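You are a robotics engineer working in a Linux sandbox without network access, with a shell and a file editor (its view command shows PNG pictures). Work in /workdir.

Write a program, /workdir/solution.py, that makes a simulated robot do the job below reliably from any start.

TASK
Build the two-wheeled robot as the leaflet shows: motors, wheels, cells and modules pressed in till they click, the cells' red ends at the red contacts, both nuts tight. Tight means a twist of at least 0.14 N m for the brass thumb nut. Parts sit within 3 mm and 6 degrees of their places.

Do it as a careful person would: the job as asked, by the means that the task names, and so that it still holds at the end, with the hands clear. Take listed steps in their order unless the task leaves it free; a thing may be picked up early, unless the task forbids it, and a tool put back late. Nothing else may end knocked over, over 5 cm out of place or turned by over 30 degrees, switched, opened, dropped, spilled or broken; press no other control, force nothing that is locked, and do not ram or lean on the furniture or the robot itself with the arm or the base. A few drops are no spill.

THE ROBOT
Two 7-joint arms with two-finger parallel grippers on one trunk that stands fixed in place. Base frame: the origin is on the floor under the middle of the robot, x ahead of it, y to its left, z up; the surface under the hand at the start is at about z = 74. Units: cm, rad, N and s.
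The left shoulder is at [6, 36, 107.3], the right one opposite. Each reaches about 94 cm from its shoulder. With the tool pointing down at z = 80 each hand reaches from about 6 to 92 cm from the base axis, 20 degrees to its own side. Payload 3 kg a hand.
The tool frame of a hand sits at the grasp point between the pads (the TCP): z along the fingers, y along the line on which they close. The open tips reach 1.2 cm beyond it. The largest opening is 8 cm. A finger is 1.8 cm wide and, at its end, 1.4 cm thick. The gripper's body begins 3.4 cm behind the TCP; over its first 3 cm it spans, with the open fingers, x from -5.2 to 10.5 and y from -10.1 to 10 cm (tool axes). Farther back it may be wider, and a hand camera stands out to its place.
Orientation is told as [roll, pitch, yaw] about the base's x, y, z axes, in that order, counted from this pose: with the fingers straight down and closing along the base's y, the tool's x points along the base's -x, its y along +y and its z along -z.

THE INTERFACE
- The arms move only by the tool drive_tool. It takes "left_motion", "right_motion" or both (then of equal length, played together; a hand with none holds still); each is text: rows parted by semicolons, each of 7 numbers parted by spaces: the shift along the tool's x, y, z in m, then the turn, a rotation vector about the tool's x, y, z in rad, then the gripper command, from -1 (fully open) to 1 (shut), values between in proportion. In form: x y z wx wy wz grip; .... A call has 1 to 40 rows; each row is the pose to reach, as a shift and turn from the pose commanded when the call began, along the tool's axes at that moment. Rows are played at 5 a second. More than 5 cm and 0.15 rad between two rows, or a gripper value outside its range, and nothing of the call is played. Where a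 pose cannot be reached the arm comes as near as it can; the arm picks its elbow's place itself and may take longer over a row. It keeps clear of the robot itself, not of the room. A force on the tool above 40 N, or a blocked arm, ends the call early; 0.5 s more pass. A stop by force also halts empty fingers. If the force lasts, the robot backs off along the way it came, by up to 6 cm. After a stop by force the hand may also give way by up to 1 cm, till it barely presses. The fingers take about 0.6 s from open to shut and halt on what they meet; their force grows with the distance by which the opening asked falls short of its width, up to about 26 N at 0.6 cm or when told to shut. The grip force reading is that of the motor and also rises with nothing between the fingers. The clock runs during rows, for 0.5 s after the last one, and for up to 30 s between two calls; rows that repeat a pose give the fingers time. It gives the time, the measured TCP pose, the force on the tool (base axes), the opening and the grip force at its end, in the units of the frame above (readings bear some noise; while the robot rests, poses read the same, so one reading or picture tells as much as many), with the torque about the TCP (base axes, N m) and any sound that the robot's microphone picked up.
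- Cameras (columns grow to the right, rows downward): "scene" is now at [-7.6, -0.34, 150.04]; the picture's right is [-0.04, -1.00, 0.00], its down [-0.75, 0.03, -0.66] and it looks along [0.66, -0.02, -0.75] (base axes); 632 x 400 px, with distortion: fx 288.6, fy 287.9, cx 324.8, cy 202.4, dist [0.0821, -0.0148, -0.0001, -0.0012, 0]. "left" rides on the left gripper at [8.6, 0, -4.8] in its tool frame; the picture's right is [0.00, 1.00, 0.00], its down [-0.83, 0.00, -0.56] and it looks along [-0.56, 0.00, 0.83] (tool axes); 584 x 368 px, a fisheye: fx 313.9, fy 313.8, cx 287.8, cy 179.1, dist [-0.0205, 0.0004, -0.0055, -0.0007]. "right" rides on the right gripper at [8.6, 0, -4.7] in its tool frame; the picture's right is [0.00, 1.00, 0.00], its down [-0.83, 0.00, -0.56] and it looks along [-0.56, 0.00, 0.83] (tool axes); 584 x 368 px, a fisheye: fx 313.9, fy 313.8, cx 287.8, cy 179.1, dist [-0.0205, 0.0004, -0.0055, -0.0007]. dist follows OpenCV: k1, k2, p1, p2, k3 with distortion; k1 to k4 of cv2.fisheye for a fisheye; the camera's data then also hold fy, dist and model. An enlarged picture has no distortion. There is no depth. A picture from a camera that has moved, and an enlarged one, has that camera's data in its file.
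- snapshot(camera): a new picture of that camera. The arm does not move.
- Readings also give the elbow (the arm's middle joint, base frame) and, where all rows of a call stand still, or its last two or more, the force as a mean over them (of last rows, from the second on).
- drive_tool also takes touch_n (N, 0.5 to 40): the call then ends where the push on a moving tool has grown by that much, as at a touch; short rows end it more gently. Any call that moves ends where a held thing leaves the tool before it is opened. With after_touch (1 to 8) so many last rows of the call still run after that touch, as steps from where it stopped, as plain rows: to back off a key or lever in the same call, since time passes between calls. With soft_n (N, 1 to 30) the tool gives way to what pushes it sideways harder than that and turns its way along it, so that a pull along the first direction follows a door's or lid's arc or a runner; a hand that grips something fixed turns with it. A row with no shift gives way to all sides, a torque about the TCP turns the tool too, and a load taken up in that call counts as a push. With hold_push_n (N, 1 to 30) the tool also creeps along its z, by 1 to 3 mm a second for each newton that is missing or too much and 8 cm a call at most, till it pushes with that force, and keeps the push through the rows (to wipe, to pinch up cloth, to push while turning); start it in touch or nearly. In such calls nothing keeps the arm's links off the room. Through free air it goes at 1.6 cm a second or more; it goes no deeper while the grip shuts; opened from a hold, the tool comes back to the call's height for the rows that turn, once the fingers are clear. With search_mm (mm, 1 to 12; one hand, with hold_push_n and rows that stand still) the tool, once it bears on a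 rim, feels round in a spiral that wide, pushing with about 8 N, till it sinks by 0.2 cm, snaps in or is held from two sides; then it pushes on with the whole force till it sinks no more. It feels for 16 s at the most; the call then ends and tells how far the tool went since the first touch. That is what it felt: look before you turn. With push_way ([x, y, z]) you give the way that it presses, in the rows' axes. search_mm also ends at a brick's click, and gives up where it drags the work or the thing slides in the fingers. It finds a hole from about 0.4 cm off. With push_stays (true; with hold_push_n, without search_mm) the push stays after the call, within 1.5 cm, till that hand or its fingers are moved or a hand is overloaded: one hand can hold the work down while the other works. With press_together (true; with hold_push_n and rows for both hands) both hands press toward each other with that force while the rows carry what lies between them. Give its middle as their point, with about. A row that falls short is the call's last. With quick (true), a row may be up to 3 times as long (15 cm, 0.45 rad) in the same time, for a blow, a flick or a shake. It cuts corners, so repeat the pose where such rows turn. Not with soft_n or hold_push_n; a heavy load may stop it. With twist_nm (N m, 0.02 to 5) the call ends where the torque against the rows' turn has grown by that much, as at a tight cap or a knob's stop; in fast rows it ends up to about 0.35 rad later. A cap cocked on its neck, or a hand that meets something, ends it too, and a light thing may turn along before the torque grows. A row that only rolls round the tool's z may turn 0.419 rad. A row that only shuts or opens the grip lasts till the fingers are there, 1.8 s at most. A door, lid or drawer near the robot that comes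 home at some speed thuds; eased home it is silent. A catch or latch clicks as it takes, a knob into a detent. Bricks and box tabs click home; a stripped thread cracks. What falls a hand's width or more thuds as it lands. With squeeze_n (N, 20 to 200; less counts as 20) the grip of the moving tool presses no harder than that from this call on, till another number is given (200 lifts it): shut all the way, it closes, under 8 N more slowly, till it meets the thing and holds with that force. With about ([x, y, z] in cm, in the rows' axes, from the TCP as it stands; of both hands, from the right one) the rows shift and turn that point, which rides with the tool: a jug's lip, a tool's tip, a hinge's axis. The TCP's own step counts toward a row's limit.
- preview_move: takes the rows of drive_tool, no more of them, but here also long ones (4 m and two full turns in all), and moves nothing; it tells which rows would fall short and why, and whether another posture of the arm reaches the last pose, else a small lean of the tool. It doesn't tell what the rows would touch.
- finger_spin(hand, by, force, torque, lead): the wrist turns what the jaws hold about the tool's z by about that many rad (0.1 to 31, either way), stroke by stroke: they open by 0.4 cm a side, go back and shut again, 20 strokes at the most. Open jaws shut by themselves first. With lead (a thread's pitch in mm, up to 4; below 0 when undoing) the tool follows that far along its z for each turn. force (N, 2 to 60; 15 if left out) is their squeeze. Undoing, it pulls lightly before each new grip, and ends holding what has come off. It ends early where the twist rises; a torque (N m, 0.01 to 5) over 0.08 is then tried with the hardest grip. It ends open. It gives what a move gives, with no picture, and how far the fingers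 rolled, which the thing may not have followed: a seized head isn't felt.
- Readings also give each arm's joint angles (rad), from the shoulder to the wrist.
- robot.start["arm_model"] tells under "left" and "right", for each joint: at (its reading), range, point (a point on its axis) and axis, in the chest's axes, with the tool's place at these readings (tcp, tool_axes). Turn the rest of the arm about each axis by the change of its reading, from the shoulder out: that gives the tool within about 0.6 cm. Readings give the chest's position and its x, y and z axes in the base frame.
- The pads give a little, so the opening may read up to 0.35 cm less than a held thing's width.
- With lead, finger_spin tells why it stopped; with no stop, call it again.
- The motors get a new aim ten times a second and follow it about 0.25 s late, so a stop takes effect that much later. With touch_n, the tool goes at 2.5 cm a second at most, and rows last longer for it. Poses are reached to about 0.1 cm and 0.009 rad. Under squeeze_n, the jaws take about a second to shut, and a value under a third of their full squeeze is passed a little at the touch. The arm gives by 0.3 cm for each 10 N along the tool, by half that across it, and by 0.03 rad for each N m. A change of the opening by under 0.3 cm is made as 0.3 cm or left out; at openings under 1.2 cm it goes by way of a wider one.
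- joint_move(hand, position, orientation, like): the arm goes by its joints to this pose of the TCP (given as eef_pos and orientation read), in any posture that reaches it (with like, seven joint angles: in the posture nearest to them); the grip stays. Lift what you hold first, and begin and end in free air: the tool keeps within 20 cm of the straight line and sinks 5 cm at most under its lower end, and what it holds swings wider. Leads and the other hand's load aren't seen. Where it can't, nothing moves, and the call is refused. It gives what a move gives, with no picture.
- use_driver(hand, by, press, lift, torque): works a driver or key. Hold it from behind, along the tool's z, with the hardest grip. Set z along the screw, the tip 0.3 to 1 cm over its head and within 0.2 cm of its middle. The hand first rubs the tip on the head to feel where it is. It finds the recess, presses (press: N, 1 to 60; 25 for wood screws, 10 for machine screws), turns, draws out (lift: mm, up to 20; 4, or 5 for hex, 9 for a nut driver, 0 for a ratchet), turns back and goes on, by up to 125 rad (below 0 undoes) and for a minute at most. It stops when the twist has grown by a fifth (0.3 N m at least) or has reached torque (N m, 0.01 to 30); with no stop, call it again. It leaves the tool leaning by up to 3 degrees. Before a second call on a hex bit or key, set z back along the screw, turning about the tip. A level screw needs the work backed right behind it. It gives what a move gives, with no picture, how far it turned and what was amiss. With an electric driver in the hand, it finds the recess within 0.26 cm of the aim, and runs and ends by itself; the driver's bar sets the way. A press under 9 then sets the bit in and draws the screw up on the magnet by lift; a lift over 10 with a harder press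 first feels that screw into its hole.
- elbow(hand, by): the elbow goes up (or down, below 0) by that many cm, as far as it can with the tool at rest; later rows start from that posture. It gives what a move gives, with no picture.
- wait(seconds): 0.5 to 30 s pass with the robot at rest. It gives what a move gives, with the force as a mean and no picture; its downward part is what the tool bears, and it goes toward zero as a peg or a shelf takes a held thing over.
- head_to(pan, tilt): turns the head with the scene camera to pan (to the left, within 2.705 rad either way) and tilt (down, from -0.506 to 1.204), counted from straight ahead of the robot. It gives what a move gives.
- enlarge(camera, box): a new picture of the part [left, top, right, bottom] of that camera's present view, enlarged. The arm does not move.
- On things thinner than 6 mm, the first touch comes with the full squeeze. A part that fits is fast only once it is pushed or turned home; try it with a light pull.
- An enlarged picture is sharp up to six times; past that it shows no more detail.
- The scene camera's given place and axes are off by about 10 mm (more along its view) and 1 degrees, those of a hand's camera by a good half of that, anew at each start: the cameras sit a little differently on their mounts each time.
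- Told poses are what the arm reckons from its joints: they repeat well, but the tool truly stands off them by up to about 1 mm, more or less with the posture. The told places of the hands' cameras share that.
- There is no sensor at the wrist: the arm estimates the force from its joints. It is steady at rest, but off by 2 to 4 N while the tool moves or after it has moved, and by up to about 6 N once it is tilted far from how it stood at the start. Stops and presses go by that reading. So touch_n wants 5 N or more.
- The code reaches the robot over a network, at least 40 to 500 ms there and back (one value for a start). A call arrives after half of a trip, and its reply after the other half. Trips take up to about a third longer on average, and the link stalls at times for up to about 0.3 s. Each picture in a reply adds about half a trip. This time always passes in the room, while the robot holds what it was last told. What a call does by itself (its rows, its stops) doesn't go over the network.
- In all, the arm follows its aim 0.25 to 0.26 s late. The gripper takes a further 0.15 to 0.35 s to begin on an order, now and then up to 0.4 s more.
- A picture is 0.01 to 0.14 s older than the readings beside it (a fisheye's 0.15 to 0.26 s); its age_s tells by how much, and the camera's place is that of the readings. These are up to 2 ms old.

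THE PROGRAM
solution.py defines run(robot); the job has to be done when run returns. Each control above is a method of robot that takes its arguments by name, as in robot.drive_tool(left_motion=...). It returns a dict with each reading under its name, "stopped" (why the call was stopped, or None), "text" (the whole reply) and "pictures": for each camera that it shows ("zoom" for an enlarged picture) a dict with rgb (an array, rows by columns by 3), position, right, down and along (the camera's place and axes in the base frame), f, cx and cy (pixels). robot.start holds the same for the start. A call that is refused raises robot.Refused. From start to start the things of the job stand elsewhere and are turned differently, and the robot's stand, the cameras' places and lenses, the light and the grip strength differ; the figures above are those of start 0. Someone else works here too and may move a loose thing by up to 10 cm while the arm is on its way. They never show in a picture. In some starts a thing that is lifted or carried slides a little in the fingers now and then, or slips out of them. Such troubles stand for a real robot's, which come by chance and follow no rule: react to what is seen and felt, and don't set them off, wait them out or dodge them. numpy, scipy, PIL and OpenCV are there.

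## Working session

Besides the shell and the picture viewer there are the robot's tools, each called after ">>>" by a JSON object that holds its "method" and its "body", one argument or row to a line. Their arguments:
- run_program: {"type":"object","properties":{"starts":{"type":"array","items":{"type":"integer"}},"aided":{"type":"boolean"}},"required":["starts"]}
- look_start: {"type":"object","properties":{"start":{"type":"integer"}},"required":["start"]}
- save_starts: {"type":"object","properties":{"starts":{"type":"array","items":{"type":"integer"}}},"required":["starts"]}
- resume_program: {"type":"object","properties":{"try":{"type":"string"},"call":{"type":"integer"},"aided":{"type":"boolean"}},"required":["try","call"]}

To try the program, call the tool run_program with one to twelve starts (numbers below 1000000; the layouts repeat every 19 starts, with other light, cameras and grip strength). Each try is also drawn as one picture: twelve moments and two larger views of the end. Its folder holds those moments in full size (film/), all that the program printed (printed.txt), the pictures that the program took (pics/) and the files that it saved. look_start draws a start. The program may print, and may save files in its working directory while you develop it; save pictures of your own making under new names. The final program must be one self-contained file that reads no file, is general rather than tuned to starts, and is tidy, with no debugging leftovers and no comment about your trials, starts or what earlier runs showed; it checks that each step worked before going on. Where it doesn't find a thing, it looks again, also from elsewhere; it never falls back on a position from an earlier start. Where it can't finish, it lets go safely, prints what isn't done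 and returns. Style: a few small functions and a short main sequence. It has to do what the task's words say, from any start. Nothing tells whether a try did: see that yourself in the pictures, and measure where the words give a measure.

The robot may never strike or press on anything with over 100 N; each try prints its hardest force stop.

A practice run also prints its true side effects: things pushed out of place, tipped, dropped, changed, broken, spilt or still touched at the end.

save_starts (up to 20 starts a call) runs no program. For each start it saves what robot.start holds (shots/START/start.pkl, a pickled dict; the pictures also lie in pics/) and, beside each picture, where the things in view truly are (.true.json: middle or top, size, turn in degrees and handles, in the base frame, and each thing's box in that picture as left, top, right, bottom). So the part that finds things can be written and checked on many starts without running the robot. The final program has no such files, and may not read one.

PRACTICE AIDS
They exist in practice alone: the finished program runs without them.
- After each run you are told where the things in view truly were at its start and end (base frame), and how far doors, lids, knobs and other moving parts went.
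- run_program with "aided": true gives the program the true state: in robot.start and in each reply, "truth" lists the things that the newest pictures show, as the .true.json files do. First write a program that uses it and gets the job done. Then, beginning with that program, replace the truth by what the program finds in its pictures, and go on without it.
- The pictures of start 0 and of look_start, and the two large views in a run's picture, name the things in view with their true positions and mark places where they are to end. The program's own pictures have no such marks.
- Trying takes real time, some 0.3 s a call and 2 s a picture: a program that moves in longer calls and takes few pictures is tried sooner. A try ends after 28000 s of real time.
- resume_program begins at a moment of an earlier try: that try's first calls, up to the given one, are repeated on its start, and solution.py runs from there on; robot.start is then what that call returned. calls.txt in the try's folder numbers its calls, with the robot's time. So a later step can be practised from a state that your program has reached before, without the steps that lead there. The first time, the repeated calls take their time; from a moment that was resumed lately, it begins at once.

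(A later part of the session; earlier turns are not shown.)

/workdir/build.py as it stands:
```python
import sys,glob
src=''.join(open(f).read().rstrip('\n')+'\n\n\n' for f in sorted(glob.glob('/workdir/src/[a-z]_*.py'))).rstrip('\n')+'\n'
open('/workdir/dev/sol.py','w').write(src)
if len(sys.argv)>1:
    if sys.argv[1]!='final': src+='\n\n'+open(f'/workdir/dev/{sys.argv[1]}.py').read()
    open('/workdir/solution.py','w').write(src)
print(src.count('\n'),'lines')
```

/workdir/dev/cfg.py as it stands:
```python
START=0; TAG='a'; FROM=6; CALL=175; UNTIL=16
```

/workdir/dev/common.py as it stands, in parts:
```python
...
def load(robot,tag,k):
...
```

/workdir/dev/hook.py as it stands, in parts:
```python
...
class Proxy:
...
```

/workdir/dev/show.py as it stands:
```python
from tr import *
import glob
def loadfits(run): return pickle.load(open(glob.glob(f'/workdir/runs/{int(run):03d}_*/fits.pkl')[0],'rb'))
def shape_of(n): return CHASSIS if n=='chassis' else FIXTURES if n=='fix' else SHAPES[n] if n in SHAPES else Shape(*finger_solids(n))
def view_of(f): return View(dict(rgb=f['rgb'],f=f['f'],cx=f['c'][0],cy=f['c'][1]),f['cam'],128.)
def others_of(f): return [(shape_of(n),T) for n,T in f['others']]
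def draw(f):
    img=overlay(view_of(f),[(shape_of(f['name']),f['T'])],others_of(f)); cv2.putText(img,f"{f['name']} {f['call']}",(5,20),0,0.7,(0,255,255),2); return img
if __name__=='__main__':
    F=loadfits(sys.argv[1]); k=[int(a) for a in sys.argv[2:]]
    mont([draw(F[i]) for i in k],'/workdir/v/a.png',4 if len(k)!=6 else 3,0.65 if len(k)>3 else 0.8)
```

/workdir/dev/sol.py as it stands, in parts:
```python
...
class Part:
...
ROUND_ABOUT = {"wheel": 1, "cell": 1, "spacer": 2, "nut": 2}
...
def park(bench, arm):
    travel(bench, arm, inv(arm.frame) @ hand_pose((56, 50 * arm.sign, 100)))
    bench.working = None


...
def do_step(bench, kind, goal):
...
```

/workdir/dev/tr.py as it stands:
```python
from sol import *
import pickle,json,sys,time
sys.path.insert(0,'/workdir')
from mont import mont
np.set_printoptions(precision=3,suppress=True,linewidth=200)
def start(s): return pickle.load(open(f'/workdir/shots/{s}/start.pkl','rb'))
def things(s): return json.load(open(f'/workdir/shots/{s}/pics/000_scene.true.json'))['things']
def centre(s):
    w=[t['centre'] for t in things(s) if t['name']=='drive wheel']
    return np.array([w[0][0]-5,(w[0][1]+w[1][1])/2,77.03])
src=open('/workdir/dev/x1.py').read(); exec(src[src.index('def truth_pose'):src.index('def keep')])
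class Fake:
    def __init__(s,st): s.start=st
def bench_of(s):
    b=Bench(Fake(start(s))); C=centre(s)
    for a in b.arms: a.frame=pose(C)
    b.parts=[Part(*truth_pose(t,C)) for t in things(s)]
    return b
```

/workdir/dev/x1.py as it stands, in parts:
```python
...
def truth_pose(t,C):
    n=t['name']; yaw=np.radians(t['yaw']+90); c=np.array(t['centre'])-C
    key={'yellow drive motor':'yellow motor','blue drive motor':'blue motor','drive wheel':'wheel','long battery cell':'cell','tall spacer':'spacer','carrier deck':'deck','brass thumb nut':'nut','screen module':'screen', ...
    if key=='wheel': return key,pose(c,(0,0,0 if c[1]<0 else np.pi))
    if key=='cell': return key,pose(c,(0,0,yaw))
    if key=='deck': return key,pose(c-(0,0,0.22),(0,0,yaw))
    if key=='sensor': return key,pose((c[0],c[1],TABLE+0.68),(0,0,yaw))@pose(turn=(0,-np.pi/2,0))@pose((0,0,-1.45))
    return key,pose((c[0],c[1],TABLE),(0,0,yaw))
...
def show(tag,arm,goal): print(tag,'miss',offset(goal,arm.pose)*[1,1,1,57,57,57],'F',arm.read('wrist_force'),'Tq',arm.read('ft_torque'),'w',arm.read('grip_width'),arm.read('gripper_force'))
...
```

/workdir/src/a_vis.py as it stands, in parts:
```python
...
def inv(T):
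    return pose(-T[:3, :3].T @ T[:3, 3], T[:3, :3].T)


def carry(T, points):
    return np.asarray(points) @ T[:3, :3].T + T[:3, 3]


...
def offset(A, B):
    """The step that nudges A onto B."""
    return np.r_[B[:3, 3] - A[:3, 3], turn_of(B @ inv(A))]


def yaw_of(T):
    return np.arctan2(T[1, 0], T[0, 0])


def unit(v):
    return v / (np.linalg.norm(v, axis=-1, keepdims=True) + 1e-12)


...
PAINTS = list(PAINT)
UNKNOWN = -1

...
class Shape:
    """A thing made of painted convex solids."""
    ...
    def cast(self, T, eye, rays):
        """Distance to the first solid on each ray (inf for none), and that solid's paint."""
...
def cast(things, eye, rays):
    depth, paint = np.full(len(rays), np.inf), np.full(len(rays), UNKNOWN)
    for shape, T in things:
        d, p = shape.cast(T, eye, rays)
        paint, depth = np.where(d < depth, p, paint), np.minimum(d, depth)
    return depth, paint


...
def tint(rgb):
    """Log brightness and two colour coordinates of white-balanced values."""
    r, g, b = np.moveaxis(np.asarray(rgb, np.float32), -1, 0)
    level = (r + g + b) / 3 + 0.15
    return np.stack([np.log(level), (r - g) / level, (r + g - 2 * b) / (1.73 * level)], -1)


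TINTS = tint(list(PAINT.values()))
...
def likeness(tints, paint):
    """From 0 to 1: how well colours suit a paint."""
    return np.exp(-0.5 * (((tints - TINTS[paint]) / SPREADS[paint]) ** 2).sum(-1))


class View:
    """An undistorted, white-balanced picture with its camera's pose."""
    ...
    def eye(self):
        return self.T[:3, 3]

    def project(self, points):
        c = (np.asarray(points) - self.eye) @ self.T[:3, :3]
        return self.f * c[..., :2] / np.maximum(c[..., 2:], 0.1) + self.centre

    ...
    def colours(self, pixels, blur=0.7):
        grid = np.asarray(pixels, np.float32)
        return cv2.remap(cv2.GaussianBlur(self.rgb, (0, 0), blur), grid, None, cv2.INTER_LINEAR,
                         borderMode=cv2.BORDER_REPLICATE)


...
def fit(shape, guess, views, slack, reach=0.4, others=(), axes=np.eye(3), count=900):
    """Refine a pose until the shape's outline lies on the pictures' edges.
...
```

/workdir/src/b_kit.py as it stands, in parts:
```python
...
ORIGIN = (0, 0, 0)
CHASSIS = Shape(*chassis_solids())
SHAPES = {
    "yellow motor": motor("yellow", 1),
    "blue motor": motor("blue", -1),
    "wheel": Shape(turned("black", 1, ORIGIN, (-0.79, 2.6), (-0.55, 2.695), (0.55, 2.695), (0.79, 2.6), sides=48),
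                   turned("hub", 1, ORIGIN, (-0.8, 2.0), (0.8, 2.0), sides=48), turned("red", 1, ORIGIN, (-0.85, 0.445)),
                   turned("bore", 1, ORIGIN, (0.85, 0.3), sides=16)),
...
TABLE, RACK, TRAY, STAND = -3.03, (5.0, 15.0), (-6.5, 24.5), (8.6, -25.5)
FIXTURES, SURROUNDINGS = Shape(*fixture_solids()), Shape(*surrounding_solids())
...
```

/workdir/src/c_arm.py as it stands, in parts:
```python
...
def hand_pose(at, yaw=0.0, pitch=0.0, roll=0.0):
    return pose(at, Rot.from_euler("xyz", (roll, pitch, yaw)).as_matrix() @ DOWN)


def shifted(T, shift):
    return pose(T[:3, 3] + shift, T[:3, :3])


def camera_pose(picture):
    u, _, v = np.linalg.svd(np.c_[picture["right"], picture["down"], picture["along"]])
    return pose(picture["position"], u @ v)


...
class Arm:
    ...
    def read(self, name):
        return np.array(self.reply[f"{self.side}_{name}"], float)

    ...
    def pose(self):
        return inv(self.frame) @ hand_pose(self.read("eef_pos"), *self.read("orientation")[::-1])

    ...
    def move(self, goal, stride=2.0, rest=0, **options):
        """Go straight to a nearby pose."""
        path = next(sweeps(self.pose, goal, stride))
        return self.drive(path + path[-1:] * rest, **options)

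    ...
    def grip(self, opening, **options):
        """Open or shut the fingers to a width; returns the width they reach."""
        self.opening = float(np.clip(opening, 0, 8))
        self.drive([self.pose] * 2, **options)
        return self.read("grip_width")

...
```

>>> {"method": "resume_program", "body": {
  "try": "011_start0",
  "call": 175,
  "aided": true
}}

```text
start 0: the program crashed; ended at 384 s after 72 calls; force stops 0; side effects: none; picture: runs/012_start0/film.png
truly, at the start (base frame, cm): tall spacer middle [81.4, 1.0, 75.4], turned 143.0 degrees; tall spacer middle [52.0, 11.6, 75.4], turned -16.0 degrees; carrier deck middle [77.7, -19.6, 75.5], turned -90.0 degrees; yellow drive motor middle [56.1, 17.9, 75.1], turned -102.0 degrees; drive wheel middle [71.5, 19.0, 77.0], turned 90.0 degrees; blue drive motor middle [47.5, -0.9, 75.1], turned -11.0 degrees; drive wheel middle [71.5, -11.0, 77.0], turned 90.0 degrees; long battery cell middle [46.4, 24.1, 74.9], turned -146.0 degrees; long battery cell middle [78.1, 35.3, 74.9], turned 161.0 degrees; brass thumb nut middle [75.6, 25.7, 74.8], turned -127.0 degrees; brass thumb nut middle [84.7, 35.8, 74.8], turned 134.0 degrees; buzzer module middle [64.5, -10.5, 74.9], turned -103.0 degrees; main controller module middle [50.8, -21.5, 74.6], turned 14.0 degrees; motor driver module middle [58.3, -24.6, 75.0], turned -61.0 degrees; screen module middle [63.9, -21.7, 74.6], turned -90.0 degrees; distance sensor middle [79.7, -10.7, 74.8], turned -103.0 degrees
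truly, at the end (base frame, cm): tall spacer middle [67.4, 4.1, 78.5], turned -34.0 degrees; tall spacer middle [61.6, 4.0, 78.5], turned -150.0 degrees; carrier deck middle [64.4, 4.0, 80.4], turned -90.0 degrees; yellow drive motor middle [64.6, 7.4, 78.2], turned -90.0 degrees; drive wheel middle [62.5, -1.6, 78.2], turned -171.0 degrees; blue drive motor middle [64.6, 0.6, 78.2], turned -90.0 degrees; drive wheel middle [62.5, 9.5, 78.2], turned -1.0 degrees; long battery cell middle [69.7, 4.0, 78.0], turned -90.0 degrees; long battery cell middle [72.8, 4.0, 78.0], turned -90.0 degrees; brass thumb nut middle [75.6, 25.7, 74.8], turned -127.0 degrees; brass thumb nut middle [77.9, 41.0, 74.8], turned 139.0 degrees; buzzer module middle [64.5, -10.5, 74.9], turned -103.0 degrees; main controller module middle [50.8, -21.5, 74.6], turned 14.0 degrees; motor driver module middle [58.3, -24.6, 75.0], turned -61.0 degrees; screen module middle [63.9, -21.7, 74.6], turned -90.0 degrees; distance sensor middle [79.7, -10.7, 74.8], turned -103.0 degrees
467] 0.71
     fit spacer call 210 #8 [-0.086 -0.127  0.019 -0.033 -0.086 -0.019] 0.56
     fit spacer call 210 #9 [-0.085 -0.137  0.146  0.581 -1.739  0.011] 0.59
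     fit chassis call 210 #10 [ 0.005 -0.033  0.029 -0.031 -0.055 -0.002] 0.66
     fit spacer call 215 #11 [-0.022  0.023  0.031 -0.026 -0.063 -0.012] 0.62
     fit spacer call 215 #12 [ 0.048  0.036  0.057  0.299 -1.921 -0.033] 0.65
     fit chassis call 215 #13 [-0.036 -0.021  0.039 -0.024 -0.065 -0.044] 0.66
   [220 t=337.3]  {'touch_n': 8} pos [67.66, 4.16, 80.95] F [0.3, -0.9, 2.6] w 1.3 |  | 
spacer short 0.030082144759638663 [ 0.054  0.019 -0.63  -0.003 -0.001 -0.   ] clicks 0
     fit spacer call 223 #14 [-0.076 -0.008  0.02  -0.003 -0.035 -0.01 ] 0.56
     fit spacer call 223 #15 [ 0.052  0.096  0.282  2.802 -4.754  0.039] 0.63
     fit chassis call 223 #16 [-0.018 -0.004 -0.003 -0.021 -0.061 -0.064] 0.6
check spacer [-0.059 -0.003  0.023  0.018  0.026  0.054] 0.56
SAVED before step 8 at call 223 t=340
plan deck right 0.6 True 4.82 0.6
     fit deck call 226 #17 [ 0.215 -0.009 -0.049 -0.062 -6.869 -0.193] 0.6
     fit deck call 236 #18 [0.007 0.051 0.036 0.009 0.112 0.171] 0.6
     fit deck call 236 #19 [-0.003  0.056  0.041  0.122  0.358  0.299] 0.61
     fit chassis call 236 #20 [-0.067 -0.033 -0.018 -0.004 -0.01  -0.015] 0.79
   [241 t=369.2]  {'touch_n': 8} pos [64.55, 3.99, 81.4] F [0.4, 1.6, -0.1] w 4.78 |  | 
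deck short -0.010851655059928689 [-0.009 -0.034  0.011  0.004  0.003 -0.004] clicks 0
     fit deck call 244 #21 [-0.029 -0.013  0.006 -0.02   0.023  0.217] 0.53
     fit deck call 244 #22 [-0.035 -0.007  0.01  -0.055  0.137  0.343] 0.54
     fit chassis call 244 #23 [-0.047 -0.027  0.005 -0.002 -0.047 -0.019] 0.79
check deck [ 0.02   0.013  0.003 -0.017  0.07   0.236] 0.53
SAVED before step 9 at call 244 t=372
plan nut left -0.7 True 2.2 0.6
     fit nut call 247 #24 [-0.083  0.1   -0.    -0.001  0.001  0.532] 0.03
Traceback (most recent call last):
  File "solution.py", line 1022, in run
    do_step(bench,kind,goal)
    ~~~~~~~^^^^^^^^^^^^^^^^^
  File "solution.py", line 986, in do_step
    grip = take(bench, plan)
  File "solution.py", line 849, in take
    raise Trouble(f"the {part.kind} is not where it was")
<run_path>.Trouble: the nut is not where it was
```

```bash
cd /workdir && python - <<'E'
s=open('dev/x3.py').read()
s=s.replace("            do_step(bench,kind,goal)\n","""            try: do_step(bench,kind,goal)
            except Trouble as e:
                print('TROUBLE',e)
                if 'not where' not in str(e): raise
                for a in bench.arms: park(bench,a)
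                th=robot.snapshot(camera='scene')['truth']; th=th['things'] if isinstance(th,dict) else th
                new=[truth_pose(t,np.array([66.5,4,77.03])) for t in th if t['centre'][2]<76.5]
                bench.parts=[p for p in bench.parts if p.placed]+[Part(*t) for t in new]
                do_step(bench,kind,goal)
""")
open('dev/x3.py','w').write(s)
E
echo "START=0; TAG='a'; FROM=9; CALL=244; UNTIL=16" > dev/cfg.py; python build.py x3
```

```text
1031 lines
```

>>> {"method": "resume_program", "body": {
  "try": "012_start0",
  "call": 244,
  "aided": true
}}

```text
start 0: the program ran to its end; ended at 992 s after 190 calls; force stops 0; side effects: none; picture: runs/013_start0/film.png
truly, at the start (base frame, cm): tall spacer middle [81.4, 1.0, 75.4], turned 143.0 degrees; tall spacer middle [52.0, 11.6, 75.4], turned -16.0 degrees; carrier deck middle [77.7, -19.6, 75.5], turned -90.0 degrees; yellow drive motor middle [56.1, 17.9, 75.1], turned -102.0 degrees; drive wheel middle [71.5, 19.0, 77.0], turned 90.0 degrees; blue drive motor middle [47.5, -0.9, 75.1], turned -11.0 degrees; drive wheel middle [71.5, -11.0, 77.0], turned 90.0 degrees; long battery cell middle [46.4, 24.1, 74.9], turned -146.0 degrees; long battery cell middle [78.1, 35.3, 74.9], turned 161.0 degrees; brass thumb nut middle [75.6, 25.7, 74.8], turned -127.0 degrees; brass thumb nut middle [84.7, 35.8, 74.8], turned 134.0 degrees; buzzer module middle [64.5, -10.5, 74.9], turned -103.0 degrees; main controller module middle [50.8, -21.5, 74.6], turned 14.0 degrees; motor driver module middle [58.3, -24.6, 75.0], turned -61.0 degrees; screen module middle [63.9, -21.7, 74.6], turned -90.0 degrees; distance sensor middle [79.7, -10.7, 74.8], turned -103.0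 degrees
truly, at the end (base frame, cm): tall spacer middle [67.4, 3.9, 78.5], turned -35.0 degrees; carrier deck middle [64.4, 3.9, 80.4], turned -91.0 degrees; yellow drive motor middle [64.6, 7.4, 78.2], turned -90.0 degrees; drive wheel middle [62.5, -1.5, 78.2], turned -171.0 degrees; blue drive motor middle [64.6, 0.6, 78.2], turned -90.0 degrees; drive wheel middle [62.5, 9.6, 78.2], turned -1.0 degrees; long battery cell middle [69.7, 4.0, 78.0], turned -90.0 degrees; long battery cell middle [72.8, 4.0, 78.0], turned -90.0 degrees; brass thumb nut middle [67.4, 4.0, 80.9], turned 52.0 degrees; brass thumb nut middle [61.6, 4.0, 80.9], turned -98.0 degrees; buzzer module middle [61.1, 0.8, 81.0], turned -91.0 degrees; main controller module middle [64.5, 3.9, 80.8], turned -91.0 degrees; motor driver module middle [68.8, 6.9, 81.1], turned -91.0 degrees; screen module middle [68.8, 1.1, 80.7], turned -91.0 degrees; distance sensor middle [59.2, 4.0, 81.6], turned -91.0 degrees; robot chassis middle [66.0, 4.0, 78.2], turned -90.0 degrees
.08   0.15  -0.79 ] 0.59
check buzzer [ 0.035  0.023  0.001  0.076 -0.161  0.766] 0.61
SAVED before step 14 at call 376 t=899
plan sensor right 12.2 False 4.5 0.6
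     fit sensor call 378 #38 [ 0.146 -0.031 -0.035 -0.037 -0.064 -0.31 ] 0.64
   [387 t=922.8]  {'touch_n': 6} pos [45.51, -0.65, 76.78] F [-2.3, 0.0, 4.8] w 4.42 |  | 
plan sensor right 0.3 True 4.5 0.6
     fit sensor call 391 #39 [ 0.09   0.107 -0.067  0.201  0.009  0.068] 0.56
     fit sensor call 402 #40 [ 0.087  0.054 -0.037 -0.04   0.012  0.04 ] 0.44
     fit sensor call 402 #41 [-0.015  0.04  -0.075 -0.373  4.619 -0.215] 0.45
     fit deck call 402 #42 [-0.09  -0.028  0.034  0.119 -0.027 -0.78 ] 0.56
   [407 t=950.3]  {'touch_n': 8} pos [59.57, 4.06, 83.49] F [0.5, 3.0, 3.7] w 4.42 | touch8 | 
   [408 t=953.6]  {'touch_n': 22} pos [59.54, 3.99, 83.32] F [0.6, 3.1, 2.4] w 4.42 | touch14 | heard: snap
sensor short 0.06477860197806073 [-0.028  0.04   0.105 -0.005  0.008 -0.001] clicks 1
     fit sensor call 411 #43 [-0.062  0.043 -0.017  0.064 -0.018 -0.225] 0.52
     fit sensor call 411 #44 [-0.051  0.04  -0.003 -0.077 -0.647 -0.641] 0.53
     fit deck call 411 #45 [-0.106 -0.026  0.015  0.033 -0.023 -0.773] 0.58
check sensor [ 0.044 -0.004 -0.03   0.031  0.005  0.548] 0.52
SAVED before step 15 at call 411 t=956
plan controller right 1.2 True 5.6 0.6
     fit controller call 413 #46 [ 0.105 -0.148 -0.039 -0.03   0.024  0.111] 0.75
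     fit controller call 423 #47 [ 0.057  0.066  0.03   0.115 -0.003 -0.166] 0.58
     fit controller call 423 #48 [ 0.111  0.08  -0.002  0.577 -0.324  0.236] 0.59
     fit deck call 423 #49 [-0.1   -0.03   0.027  0.114 -0.028 -0.719] 0.48
     fit controller call 428 #50 [-0.015  0.048 -0.022  0.045 -0.026 -0.049] 0.56
     fit controller call 428 #51 [ 0.031  0.06  -0.047  0.436 -0.387  0.389] 0.57
     fit deck call 428 #52 [-0.099 -0.025  0.005  0.103 -0.038 -0.688] 0.47
   [430 t=986.4]  {'touch_n': 8} pos [64.48, 3.99, 81.74] F [-2.7, 3.2, 1.8] w 5.51 | touch8 | 
   [431 t=989.3]  {'touch_n': 22} pos [64.39, 3.91, 81.56] F [0.3, 1.9, 2.5] w 5.51 | touch12 | heard: snap
controller short 0.19356016702794232 [ 0.043  0.035 -0.014 -0.002  0.009  0.008] clicks 1
     fit controller call 434 #53 [-0.081 -0.083 -0.051  0.12   0.019 -0.295] 0.54
     fit controller call 434 #54 [-0.093 -0.085 -0.046  0.103  0.326 -0.555] 0.55
     fit deck call 434 #55 [-0.097 -0.093 -0.08   0.05   0.025 -0.743] 0.49
check controller [ 0.017  0.01   0.029  0.071 -0.006  0.448] 0.54
```

```bash
cd /workdir; grep -v "     fit" runs/013_start0/printed.txt | cut -c1-420 | head -48; ls runs/013_start0
```

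```text
SAVED before step 9 at call 244 t=372
plan nut left -0.7 True 2.2 0.6
TROUBLE the nut is not where it was
plan nut left -0.8 True 2.2 0.6
plan nut left -1.3 True 2.2 0.6
   [274 t=422.1]  {'touch_n': 6} pos [61.72, 4.07, 82.99] F [0.6, -1.3, 0.4] w 2.08 | touch7 | 
nut short 0.6069063924461338
   [275 t=481.8] finger_spin {'hand': 'left', 'by': 31, 'force': 15, 'torque': 0.2, 'lead': 1.0} pos [61.6, 4.06, 82.61] F [0.2, -1.8, 0.6] w 3.33 |  | fingers rolled: 16.057 / strokes: 6
nut short 0.2269063924461383
   [276 t=541.6] finger_spin {'hand': 'left', 'by': 31, 'force': 15, 'torque': 0.2, 'lead': 1.0} pos [61.57, 4.09, 82.32] F [0.4, -1.6, 0.1] w 3.43 |  | fingers rolled: 15.708 / strokes: 6
nut short -0.06309360755386795
   [277 t=597.9] finger_spin {'hand': 'left', 'by': 31, 'force': 15, 'torque': 0.2, 'lead': 1.0} pos [61.58, 4.12, 82.22] F [-0.5, -1.6, 0.5] w 3.38 | the twist at the wrist rose to the torque asked for | fingers rolled: 7.784 / strokes: 7 / stopped: the twist at the wrist rose to the torque asked for
nut short -0.16309360755386226
nut short 0 [ 0.088 -0.103  0.163 -0.008 -0.009 -1.142] clicks 0
check nut [ 0.006  0.033 -0.009 -0.076  0.073  0.176] 0.41
SAVED before step 10 at call 280 t=601
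plan nut left -0.9 True 2.2 0.6
plan nut left -0.9 True 2.2 0.6
   [297 t=627.8]  {'touch_n': 6} pos [67.4, 4.05, 82.98] F [0.8, -1.5, -0.1] w 2.08 | touch8 | 
nut short 0.6157234633613662
   [298 t=689.0] finger_spin {'hand': 'left', 'by': 31, 'force': 15, 'torque': 0.2, 'lead': 1.0} pos [67.42, 4.04, 82.54] F [-0.2, -3.1, -0.1] w 3.3 |  | fingers rolled: 17.279 / strokes: 7
nut short 0.17572346336136846
   [299 t=748.8] finger_spin {'hand': 'left', 'by': 31, 'force': 15, 'torque': 0.2, 'lead': 1.0} pos [67.4, 4.13, 82.1] F [0.9, -1.7, 0.1] w 3.41 |  | fingers rolled: 15.708 / strokes: 6
nut short -0.2642765366386435
   [300 t=788.3] finger_spin {'hand': 'left', 'by': 31, 'force': 15, 'torque': 0.2, 'lead': 1.0} pos [67.4, 4.1, 82.09] F [-0.1, -3.9, 0.5] w 3.3 | the twist at the wrist rose to the torque asked for | fingers rolled: 5.62 / strokes: 4 / stopped: the twist at the wrist rose to the torque asked for
nut short -0.2742765366386344
nut short 0 [-0.018 -0.002  0.274 -0.001 -0.011  1.046] clicks 0
check nut [ 0.026  0.098  0.022  0.069 -0.012  1.092] 0.61
SAVED before step 11 at call 303 t=791
plan screen right 0.1 True 2.7 0.6
   [326 t=826.7]  {'touch_n': 8} pos [68.76, 1.1, 81.77] F [0.6, 1.5, 2.3] w 2.63 | touch8 | 
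   [327 t=829.8]  {'touch_n': 22} pos [68.74, 1.05, 81.64] F [5.0, 3.8, -0.8] w 2.63 | touch12 | heard: snap
screen short 0.13265564755187675 [-0.003  0.018 -0.003 -0.002  0.006 -0.004] clicks 1
check screen [ 0.018  0.016  0.029  0.056 -0.086  0.661] 0.63
SAVED before step 12 at call 330 t=833
plan driver right -0.3 True 2.4 0.6
   [351 t=861.8]  {'touch_n': 8} pos [68.88, 6.96, 81.72] F [-3.3, 0.9, 6.3] w 2.31 |  | 
   [352 t=865.2]  {'touch_n': 22} pos [68.81, 6.94, 81.58] F [-0.9, 2.6, 1.4] w 2.29 | touch14 | heard: snap
driver short 0.07872279341507316 [ 0.03  -0.009  0.061 -0.008  0.011 -0.   ] clicks 1
check driver [0.016 0.055 0.031 0.009 0.048 0.763] 0.52
SAVED before step 13 at call 355 t=868
plan buzzer right -0.3 True 1.8 0.6
   [372 t=893.2]  {'touch_n': 8} pos [61.09, 0.82, 82.37] F [-1.1, 2.0, 1.3] w 1.69 | touch8 | 
   [373 t=896.1]  {'touch_n': 22} pos [61.05, 0.77, 82.25] F [-0.5, 2.1, 1.9] w 1.69 | touch12 | heard: snap
buzzer short 0.056699740031904255 [-0.009  0.037  0.063 -0.005  0.005  0.003] clicks 1
check buzzer [ 0.035  0.023  0.001  0.076 -0.161  0.766] 0.61
SAVED before step 14 at call 376 t=899
plan sensor right 12.2 False 4.5 0.6
calls.txt
film
film.png
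fits.pkl
pics
printed.txt
solution.py
```

```bash
cd /workdir; cat > dev/x4.py <<'E'
exec(open('/workdir/dev/common.py').read())
def run(robot):
    robot=ROBOT[0]=Proxy(robot,False); b=load(robot,'a',10); L=b.arms[0]
    def nut():
        th=robot.enlarge(camera='left',box=[200,200,380,367])['truth']; th=th['things'] if isinstance(th,dict) else th
        return [t for t in th if 'nut' in t['name']][:1]
    def sh(t): print(t,L.read('eef_pos'),'yaw',L.read('orientation')[2],'Tq',L.read('ft_torque'),L.read('grip_width'),L.read('gripper_force'),[(t['yaw'],t['centre'][2]) for t in nut()],L.reply.get('heard'))
    print(nut()); sh('start')
    L.grip(0); sh('shut')
    for k in range(4): L.move(L.pose@pose(turn=(0,0,0.01))); sh('turn')
    L.grip(3); sh('open')
    for tq in (0.2,0.26,0.32,0.4,0.5,0.7):
        L.reply=robot.finger_spin(hand='left',by=3,force=15,torque=tq,lead=1.0); sh(tq)
E
python build.py x4
```

```text
1005 lines
```

>>> {"method": "resume_program", "body": {
  "try": "013_start0",
  "call": 277,
  "aided": true
}}

```text
start 0: the program ran to its end; ended at 747 s after 26 calls; force stops 0; side effects: none; picture: runs/014_start0/film.png
truly, at the start (base frame, cm): tall spacer middle [81.4, 1.0, 75.4], turned 143.0 degrees; tall spacer middle [52.0, 11.6, 75.4], turned -16.0 degrees; carrier deck middle [77.7, -19.6, 75.5], turned -90.0 degrees; yellow drive motor middle [56.1, 17.9, 75.1], turned -102.0 degrees; drive wheel middle [71.5, 19.0, 77.0], turned 90.0 degrees; blue drive motor middle [47.5, -0.9, 75.1], turned -11.0 degrees; drive wheel middle [71.5, -11.0, 77.0], turned 90.0 degrees; long battery cell middle [46.4, 24.1, 74.9], turned -146.0 degrees; long battery cell middle [78.1, 35.3, 74.9], turned 161.0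 degrees; brass thumb nut middle [75.6, 25.7, 74.8], turned -127.0 degrees; brass thumb nut middle [84.7, 35.8, 74.8], turned 134.0 degrees; buzzer module middle [64.5, -10.5, 74.9], turned -103.0 degrees; main controller module middle [50.8, -21.5, 74.6], turned 14.0 degrees; motor driver module middle [58.3, -24.6, 75.0], turned -61.0 degrees; screen module middle [63.9, -21.7, 74.6], turned -90.0 degrees; distance sensor middle [79.7, -10.7, 74.8], turned -103.0 degrees
truly, at the end (base frame, cm): tall spacer middle [61.6, 4.0, 78.5], turned -151.0 degrees; carrier deck middle [64.4, 4.0, 80.4], turned -90.0 degrees; yellow drive motor middle [64.6, 7.4, 78.2], turned -90.0 degrees; drive wheel middle [62.4, -1.5, 78.2], turned -171.0 degrees; blue drive motor middle [64.6, 0.6, 78.2], turned -90.0 degrees; drive wheel middle [62.5, 9.6, 78.2], turned -1.0 degrees; long battery cell middle [69.7, 4.0, 78.0], turned -91.0 degrees; long battery cell middle [72.8, 4.0, 78.0], turned -91.0 degrees; brass thumb nut middle [75.6, 25.7, 74.8], turned -127.0 degrees; brass thumb nut middle [61.6, 4.0, 80.9], turned -102.0 degrees; buzzer module middle [64.5, -10.5, 74.9], turned -103.0 degrees; main controller module middle [50.8, -21.5, 74.6], turned 14.0 degrees; motor driver module middle [58.3, -24.6, 75.0], turned -61.0 degrees; screen module middle [63.9, -21.7, 74.6], turned -90.0 degrees; distance sensor middle [79.7, -10.7, 74.8], turned -103.0 degrees; robot chassis middle [66.0, 4.0, 78.2], turned -90.0 degrees
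truly, parts that move: spares box inner wall turns from 90 (shut) to 0 (open) degrees: 0 at the start, 0 to 0 on the way, 0 at the end
[{'name': 'brass thumb nut', 'centre': [75.6, 25.7, 74.8], 'size': [2.2, 2.2, 1.6], 'yaw': -127.0, 'tilt': 0, 'foot_top_z': [74.0, 75.6]}]
start [61.57  4.09 82.21] yaw -2.78 Tq [ 0.22 -0.06  0.06] 3.38 0.1 [(-127.0, 74.8)] None
shut [61.56  4.09 82.2 ] yaw -2.782 Tq [ 0.23 -0.11 -0.01] 2.08 26.1 [(-127.0, 74.8)] None
turn [61.57  4.09 82.2 ] yaw -2.787 Tq [ 0.25 -0.07  0.22] 2.08 26.1 [(-127.0, 74.8)] None
turn [61.57  4.09 82.2 ] yaw -2.8 Tq [ 0.33 -0.15  0.21] 2.08 26.0 [(-127.0, 74.8)] None
turn [61.57  4.09 82.2 ] yaw -2.805 Tq [ 0.34 -0.13  0.25] 2.08 25.8 [(-127.0, 74.8)] None
turn [61.57  4.09 82.2 ] yaw -2.817 Tq [ 0.39 -0.12  0.23] 2.08 25.7 [(-127.0, 74.8)] None
open [61.57  4.09 82.2 ] yaw -2.827 Tq [ 0.39 -0.12  0.01] 2.99 0.1 [(-127.0, 74.8)] None
   [15 t=634.2] finger_spin {'hand': 'left', 'by': 3, 'force': 15, 'torque': 0.2, 'lead': 1.0} pos [61.62, 4.09, 82.25] F [0.8, -1.7, 1.5] w 3.3 |  | fingers rolled: 3.002 / strokes: 5
0.2 [61.62  4.09 82.25] yaw 2.47 Tq [0.22 0.1  0.01] 3.3 0.2 [(-127.0, 74.8)] None
   [17 t=658.4] finger_spin {'hand': 'left', 'by': 3, 'force': 15, 'torque': 0.26, 'lead': 1.0} pos [61.65, 4.12, 82.26] F [-0.6, -2.5, 0.5] w 3.3 |  | fingers rolled: 3.002 / strokes: 3
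0.26 [61.65  4.12 82.26] yaw 2.609 Tq [ 0.3   0.02 -0.06] 3.3 0.1 [(-127.0, 74.8)] None
   [19 t=683.5] finger_spin {'hand': 'left', 'by': 3, 'force': 15, 'torque': 0.32, 'lead': 1.0} pos [61.63, 4.13, 82.39] F [1.3, -2.9, 0.3] w 3.38 |  | fingers rolled: 3.002 / strokes: 3
0.32 [61.63  4.13 82.39] yaw 2.747 Tq [0.35 0.18 0.13] 3.38 0.1 [(-127.0, 74.8)] None
   [21 t=707.6] finger_spin {'hand': 'left', 'by': 3, 'force': 15, 'torque': 0.4, 'lead': 1.0} pos [61.52, 4.12, 82.4] F [0.7, -1.7, 1.1] w 3.3 |  | fingers rolled: 3.002 / strokes: 3
0.4 [61.52  4.12 82.4 ] yaw 2.892 Tq [0.32 0.14 0.05] 3.3 0.2 [(-127.0, 74.8)] None
   [23 t=723.7] finger_spin {'hand': 'left', 'by': 3, 'force': 15, 'torque': 0.5, 'lead': 1.0} pos [61.58, 4.14, 82.43] F [0.8, -2.6, -0.1] w 3.38 |  | fingers rolled: 3.002 / strokes: 2
0.5 [61.58  4.14 82.43] yaw 1.976 Tq [0.32 0.17 0.07] 3.38 0.1 [(-127.0, 74.8)] None
   [25 t=746.8] finger_spin {'hand': 'left', 'by': 3, 'force': 15, 'torque': 0.7, 'lead': 1.0} pos [61.55, 4.19, 82.46] F [1.9, -3.0, 0.6] w 3.3 |  | fingers rolled: 3.002 / strokes: 3
0.7 [61.55  4.19 82.46] yaw 2.117 Tq [0.3  0.16 0.01] 3.3 0.0 [(-127.0, 74.8)] None
```

```bash
cd /workdir
cat > src/f_find.py <<'E'
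# ---------------------------------------------------------------- finding things

class Evidence:
    """For each pixel of a view: how much better each paint explains it than the bare table or mat does."""

    STEP = 2

    def __init__(self, view, things):
        self.view = view
        tints = tint(cv2.resize(view.rgb, None, fx=1 / self.STEP, fy=1 / self.STEP, interpolation=cv2.INTER_AREA))
        lit = tints.copy()
        lit[..., 0] -= np.clip(lit[..., 0] - TINTS[MAT, 0], -0.3, 0.3)
        ground = np.maximum(*(np.exp(-0.5 * (((lit - (TINTS[MAT, 0], *TINTS[paint, 1:])) / (0.15, 0.04, 0.04)) ** 2).sum(-1))
                              for paint in (MAT, PAINTS.index("table"))))
        self.maps = np.array([np.log((likeness(tints, paint) + 0.05) / (ground + 0.05)) for paint in range(len(PAINTS))], np.float32)
        self.maps[:, [0, -1]] = self.maps[:, :, [0, -1]] = 0
        for shape, T in things:
            self.explain(shape, T)

    def explain(self, shape, T):
        """Take a known thing's pixels out of the search; on a fixture, coloured things still count."""
        mask = np.zeros(self.maps.shape[1:], np.uint8)
        for _, points in shape.solids:
            pixels = np.clip(self.view.project(carry(T, points)) / self.STEP, -3000, 3000)
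            cv2.fillConvexPoly(mask, cv2.convexHull(pixels.round().astype(np.int32)), 1)
        mask = cv2.dilate(mask, np.ones((5, 5), np.uint8)) > 0
        coloured = (np.linalg.norm(TINTS[:, 1:], axis=1) > 0.4) & (shape is FIXTURES)
        self.maps[:, mask] = np.maximum(self.maps[:, mask], 0) * coloured[:, None]

    def scores(self, shape, T, shifts, count):
        """The evidence, in square centimetres, for the shape at T moved by each of the shifts."""
        view, middle = self.view, carry(T, shape.middle)
        line = np.linspace(-1, 1, count) * shape.radius
        ahead = unit(middle - view.eye)
        across = unit(np.cross(ahead, view.T[:3, 1]))
        rays = unit(middle - view.eye + line[:, None, None] * across + line[:, None] * np.cross(ahead, across)).reshape(-1, 3)
        depth, paint = shape.cast(T, view.eye, rays)
        hit = paint != UNKNOWN
        pixels = view.project(view.eye + rays[hit] * depth[hit, None] + shifts[:, None]) / self.STEP + 0.25
        columns, rows = np.moveaxis(np.clip(pixels.astype(int), 0, np.array(self.maps.shape[:0:-1]) - 1), -1, 0)
        return self.maps[paint[hit], rows, columns].sum(-1) * (line[1] - line[0]) ** 2

    def best(self, shape, poses, reach, steps, count):
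        """The likeliest of the poses, each moved up to the reach over the table, and its evidence."""
        line = np.linspace(-reach, reach, steps)
        shifts = np.array([(x, y, 0) for x in line for y in line])
        scores = np.array([self.scores(shape, T, shifts, count) for T in poses])
        which, where = np.unravel_index(scores.argmax(), scores.shape)
        return shifted(poses[which], shifts[where]), scores.max()

    def spots(self, shape):
        """Points over the table where the shape's paints stand out, the strongest first."""
        scale = self.view.f / self.STEP / max(self.view.eye[2] - TABLE, 1)
        strength = cv2.GaussianBlur(np.maximum(self.maps[np.unique(shape.paint)].max(0), 0), (0, 0), 0.35 * scale)
        size = int(2 * shape.radius * scale) | 1
        peaks = np.argwhere((strength == cv2.dilate(strength, np.ones((size, size), np.uint8))) & (strength > 0.25))
        rays = self.view.rays(peaks[np.argsort(-strength[tuple(peaks.T)]), ::-1] * self.STEP)
        return self.view.eye + rays * (TABLE + 1.3 - self.view.eye[2]) / rays[:, 2:]


def spun(shape, T, count):
    """T turned in even steps about the upright through the shape's middle."""
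    middle = pose(carry(T, shape.middle))
    return [middle @ pose(turn=(0, 0, angle)) @ inv(middle) @ T for angle in np.arange(count) * 2 * np.pi / count]


def resting(shape, down):
    """The shape's pose on the table at the origin, with this side down."""
    R = Rot.align_vectors([(0, 0, -1)], [down])[0].as_matrix()
    return pose((*-(R @ shape.middle)[:2], TABLE - (shape.points @ R[2]).min()), R)


def recognise(evidence, kind, T, reach, others):
    """Search round the pose T for a part that rests the same way. Returns its pose, its evidence and the share of outline seen."""
    shape = SHAPES[kind]
    upright_round = kind in ROUND_ABOUT and abs(T[2, ROUND_ABOUT[kind]]) > 0.9
    T, score = evidence.best(shape, spun(shape, T, 1 if upright_round else 24), reach, 17, 18)
    if score < 0.08 * shape.radius ** 2:
        return T, score, 0.0
    slack = (0.5, 0.5, 0.3, 0.1, 0.1, 0.1) if kind == "deck" else (0.5, 0.5, 0.03, 0.003, 0.003, 0.001 if upright_round else 0.1)
    for _ in range(3):
        T, seen, _ = fit(shape, T, [evidence.view], slack, 0.2 + 0.13 * shape.radius, others, count=500)
        better, score = evidence.best(shape, spun(shape, T, 1 if upright_round else 24), 0.12, 3, 44)
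        if np.linalg.norm(offset(T, better)[3:]) < 0.1:
            break
        T = better
    return T, score, seen


def viewpoint(arm, point, yaw, pitch, distance):
    """The hand pose whose camera looks at a point from this far."""
    T = hand_pose(ORIGIN, yaw, pitch)
    camera = T @ arm.camera
    return shifted(T, point - distance * camera[:3, 2] - camera[:3, 3])
E
python - <<'E'
s=open('/workdir/src/a_vis.py').read()
s=s.replace("UNKNOWN = -1",'MAT, UNKNOWN = PAINTS.index("mat"), -1')
open('/workdir/src/a_vis.py','w').write(s)
E
python build.py; cd dev; cat > t_scene.py <<'E'
from tr import *
for s in range(19):
    p=start(s)['pictures']['scene']; C=centre(s); t0=time.time()
    K=np.array([[p['f'],0,p['cx']],[0,p['fy'],p['cy']],[0,0,1]]); K2=np.array([[p['f']*2,0,p['cx']*2],[0,p['f']*2,p['cy']*2],[0,0,1]])
    m=cv2.initUndistortRectifyMap(K,p['dist'],None,K2,(1264,800),cv2.CV_32FC1); rgb=cv2.remap(p['rgb'],*m,cv2.INTER_CUBIC)
    F=pose((66,0,77.03)); v=View(dict(rgb=rgb,f=p['f']*2,cx=p['cx']*2,cy=p['cy']*2),inv(F)@camera_pose(p),1.)
    g=np.stack([*np.meshgrid(np.linspace(-28,-16,12),np.linspace(-30,30,30)),np.full((30,12),TABLE)],-1)
    v.rgb/=np.median(v.colours(v.project(g)).reshape(-1,3),0)
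    E=Evidence(v,[]); S=Shape(*CHASSIS.solids,*FIXTURES.solids)
    T,sc=E.best(S,[pose(turn=(0,0,a)) for a in np.radians([-10,0,10])],20,41,70)
    print(s,(F@T)[:2,3]-C[:2],np.degrees(yaw_of(T)),round(sc),round(time.time()-t0,1))
E
python t_scene.py
```

```text
1086 lines
0 [-0.5  0. ] 0.0 150 1.2
1 [2.5 1. ] 0.0 108 1.2
2 [-0.5 -1. ] 0.0 50 1.0
3 [ 2.5 -2. ] 0.0 127 0.7
4 [1.5 1. ] 0.0 94 0.7
5 [-1.5  0. ] 0.0 95 0.8
6 [ 0.5 -2. ] 0.0 49 0.8
7 [-2.5  1. ] 0.0 70 0.7
8 [0.5 0. ] 0.0 87 0.7
9 [-0.5  0. ] 0.0 119 0.6
10 [-3.5  0. ] 0.0 78 0.6
11 [-0.5  2. ] 0.0 133 1.1
12 [1.5 2. ] 0.0 95 0.7
13 [0.5 0. ] 0.0 59 0.6
14 [1.5 0. ] 0.0 94 0.6
15 [0.5 0. ] 0.0 77 0.6
16 [0.5 2. ] 0.0 128 0.6
17 [2.5 0. ] 0.0 141 0.6
18 [-1.5  0. ] 0.0 123 0.6
```

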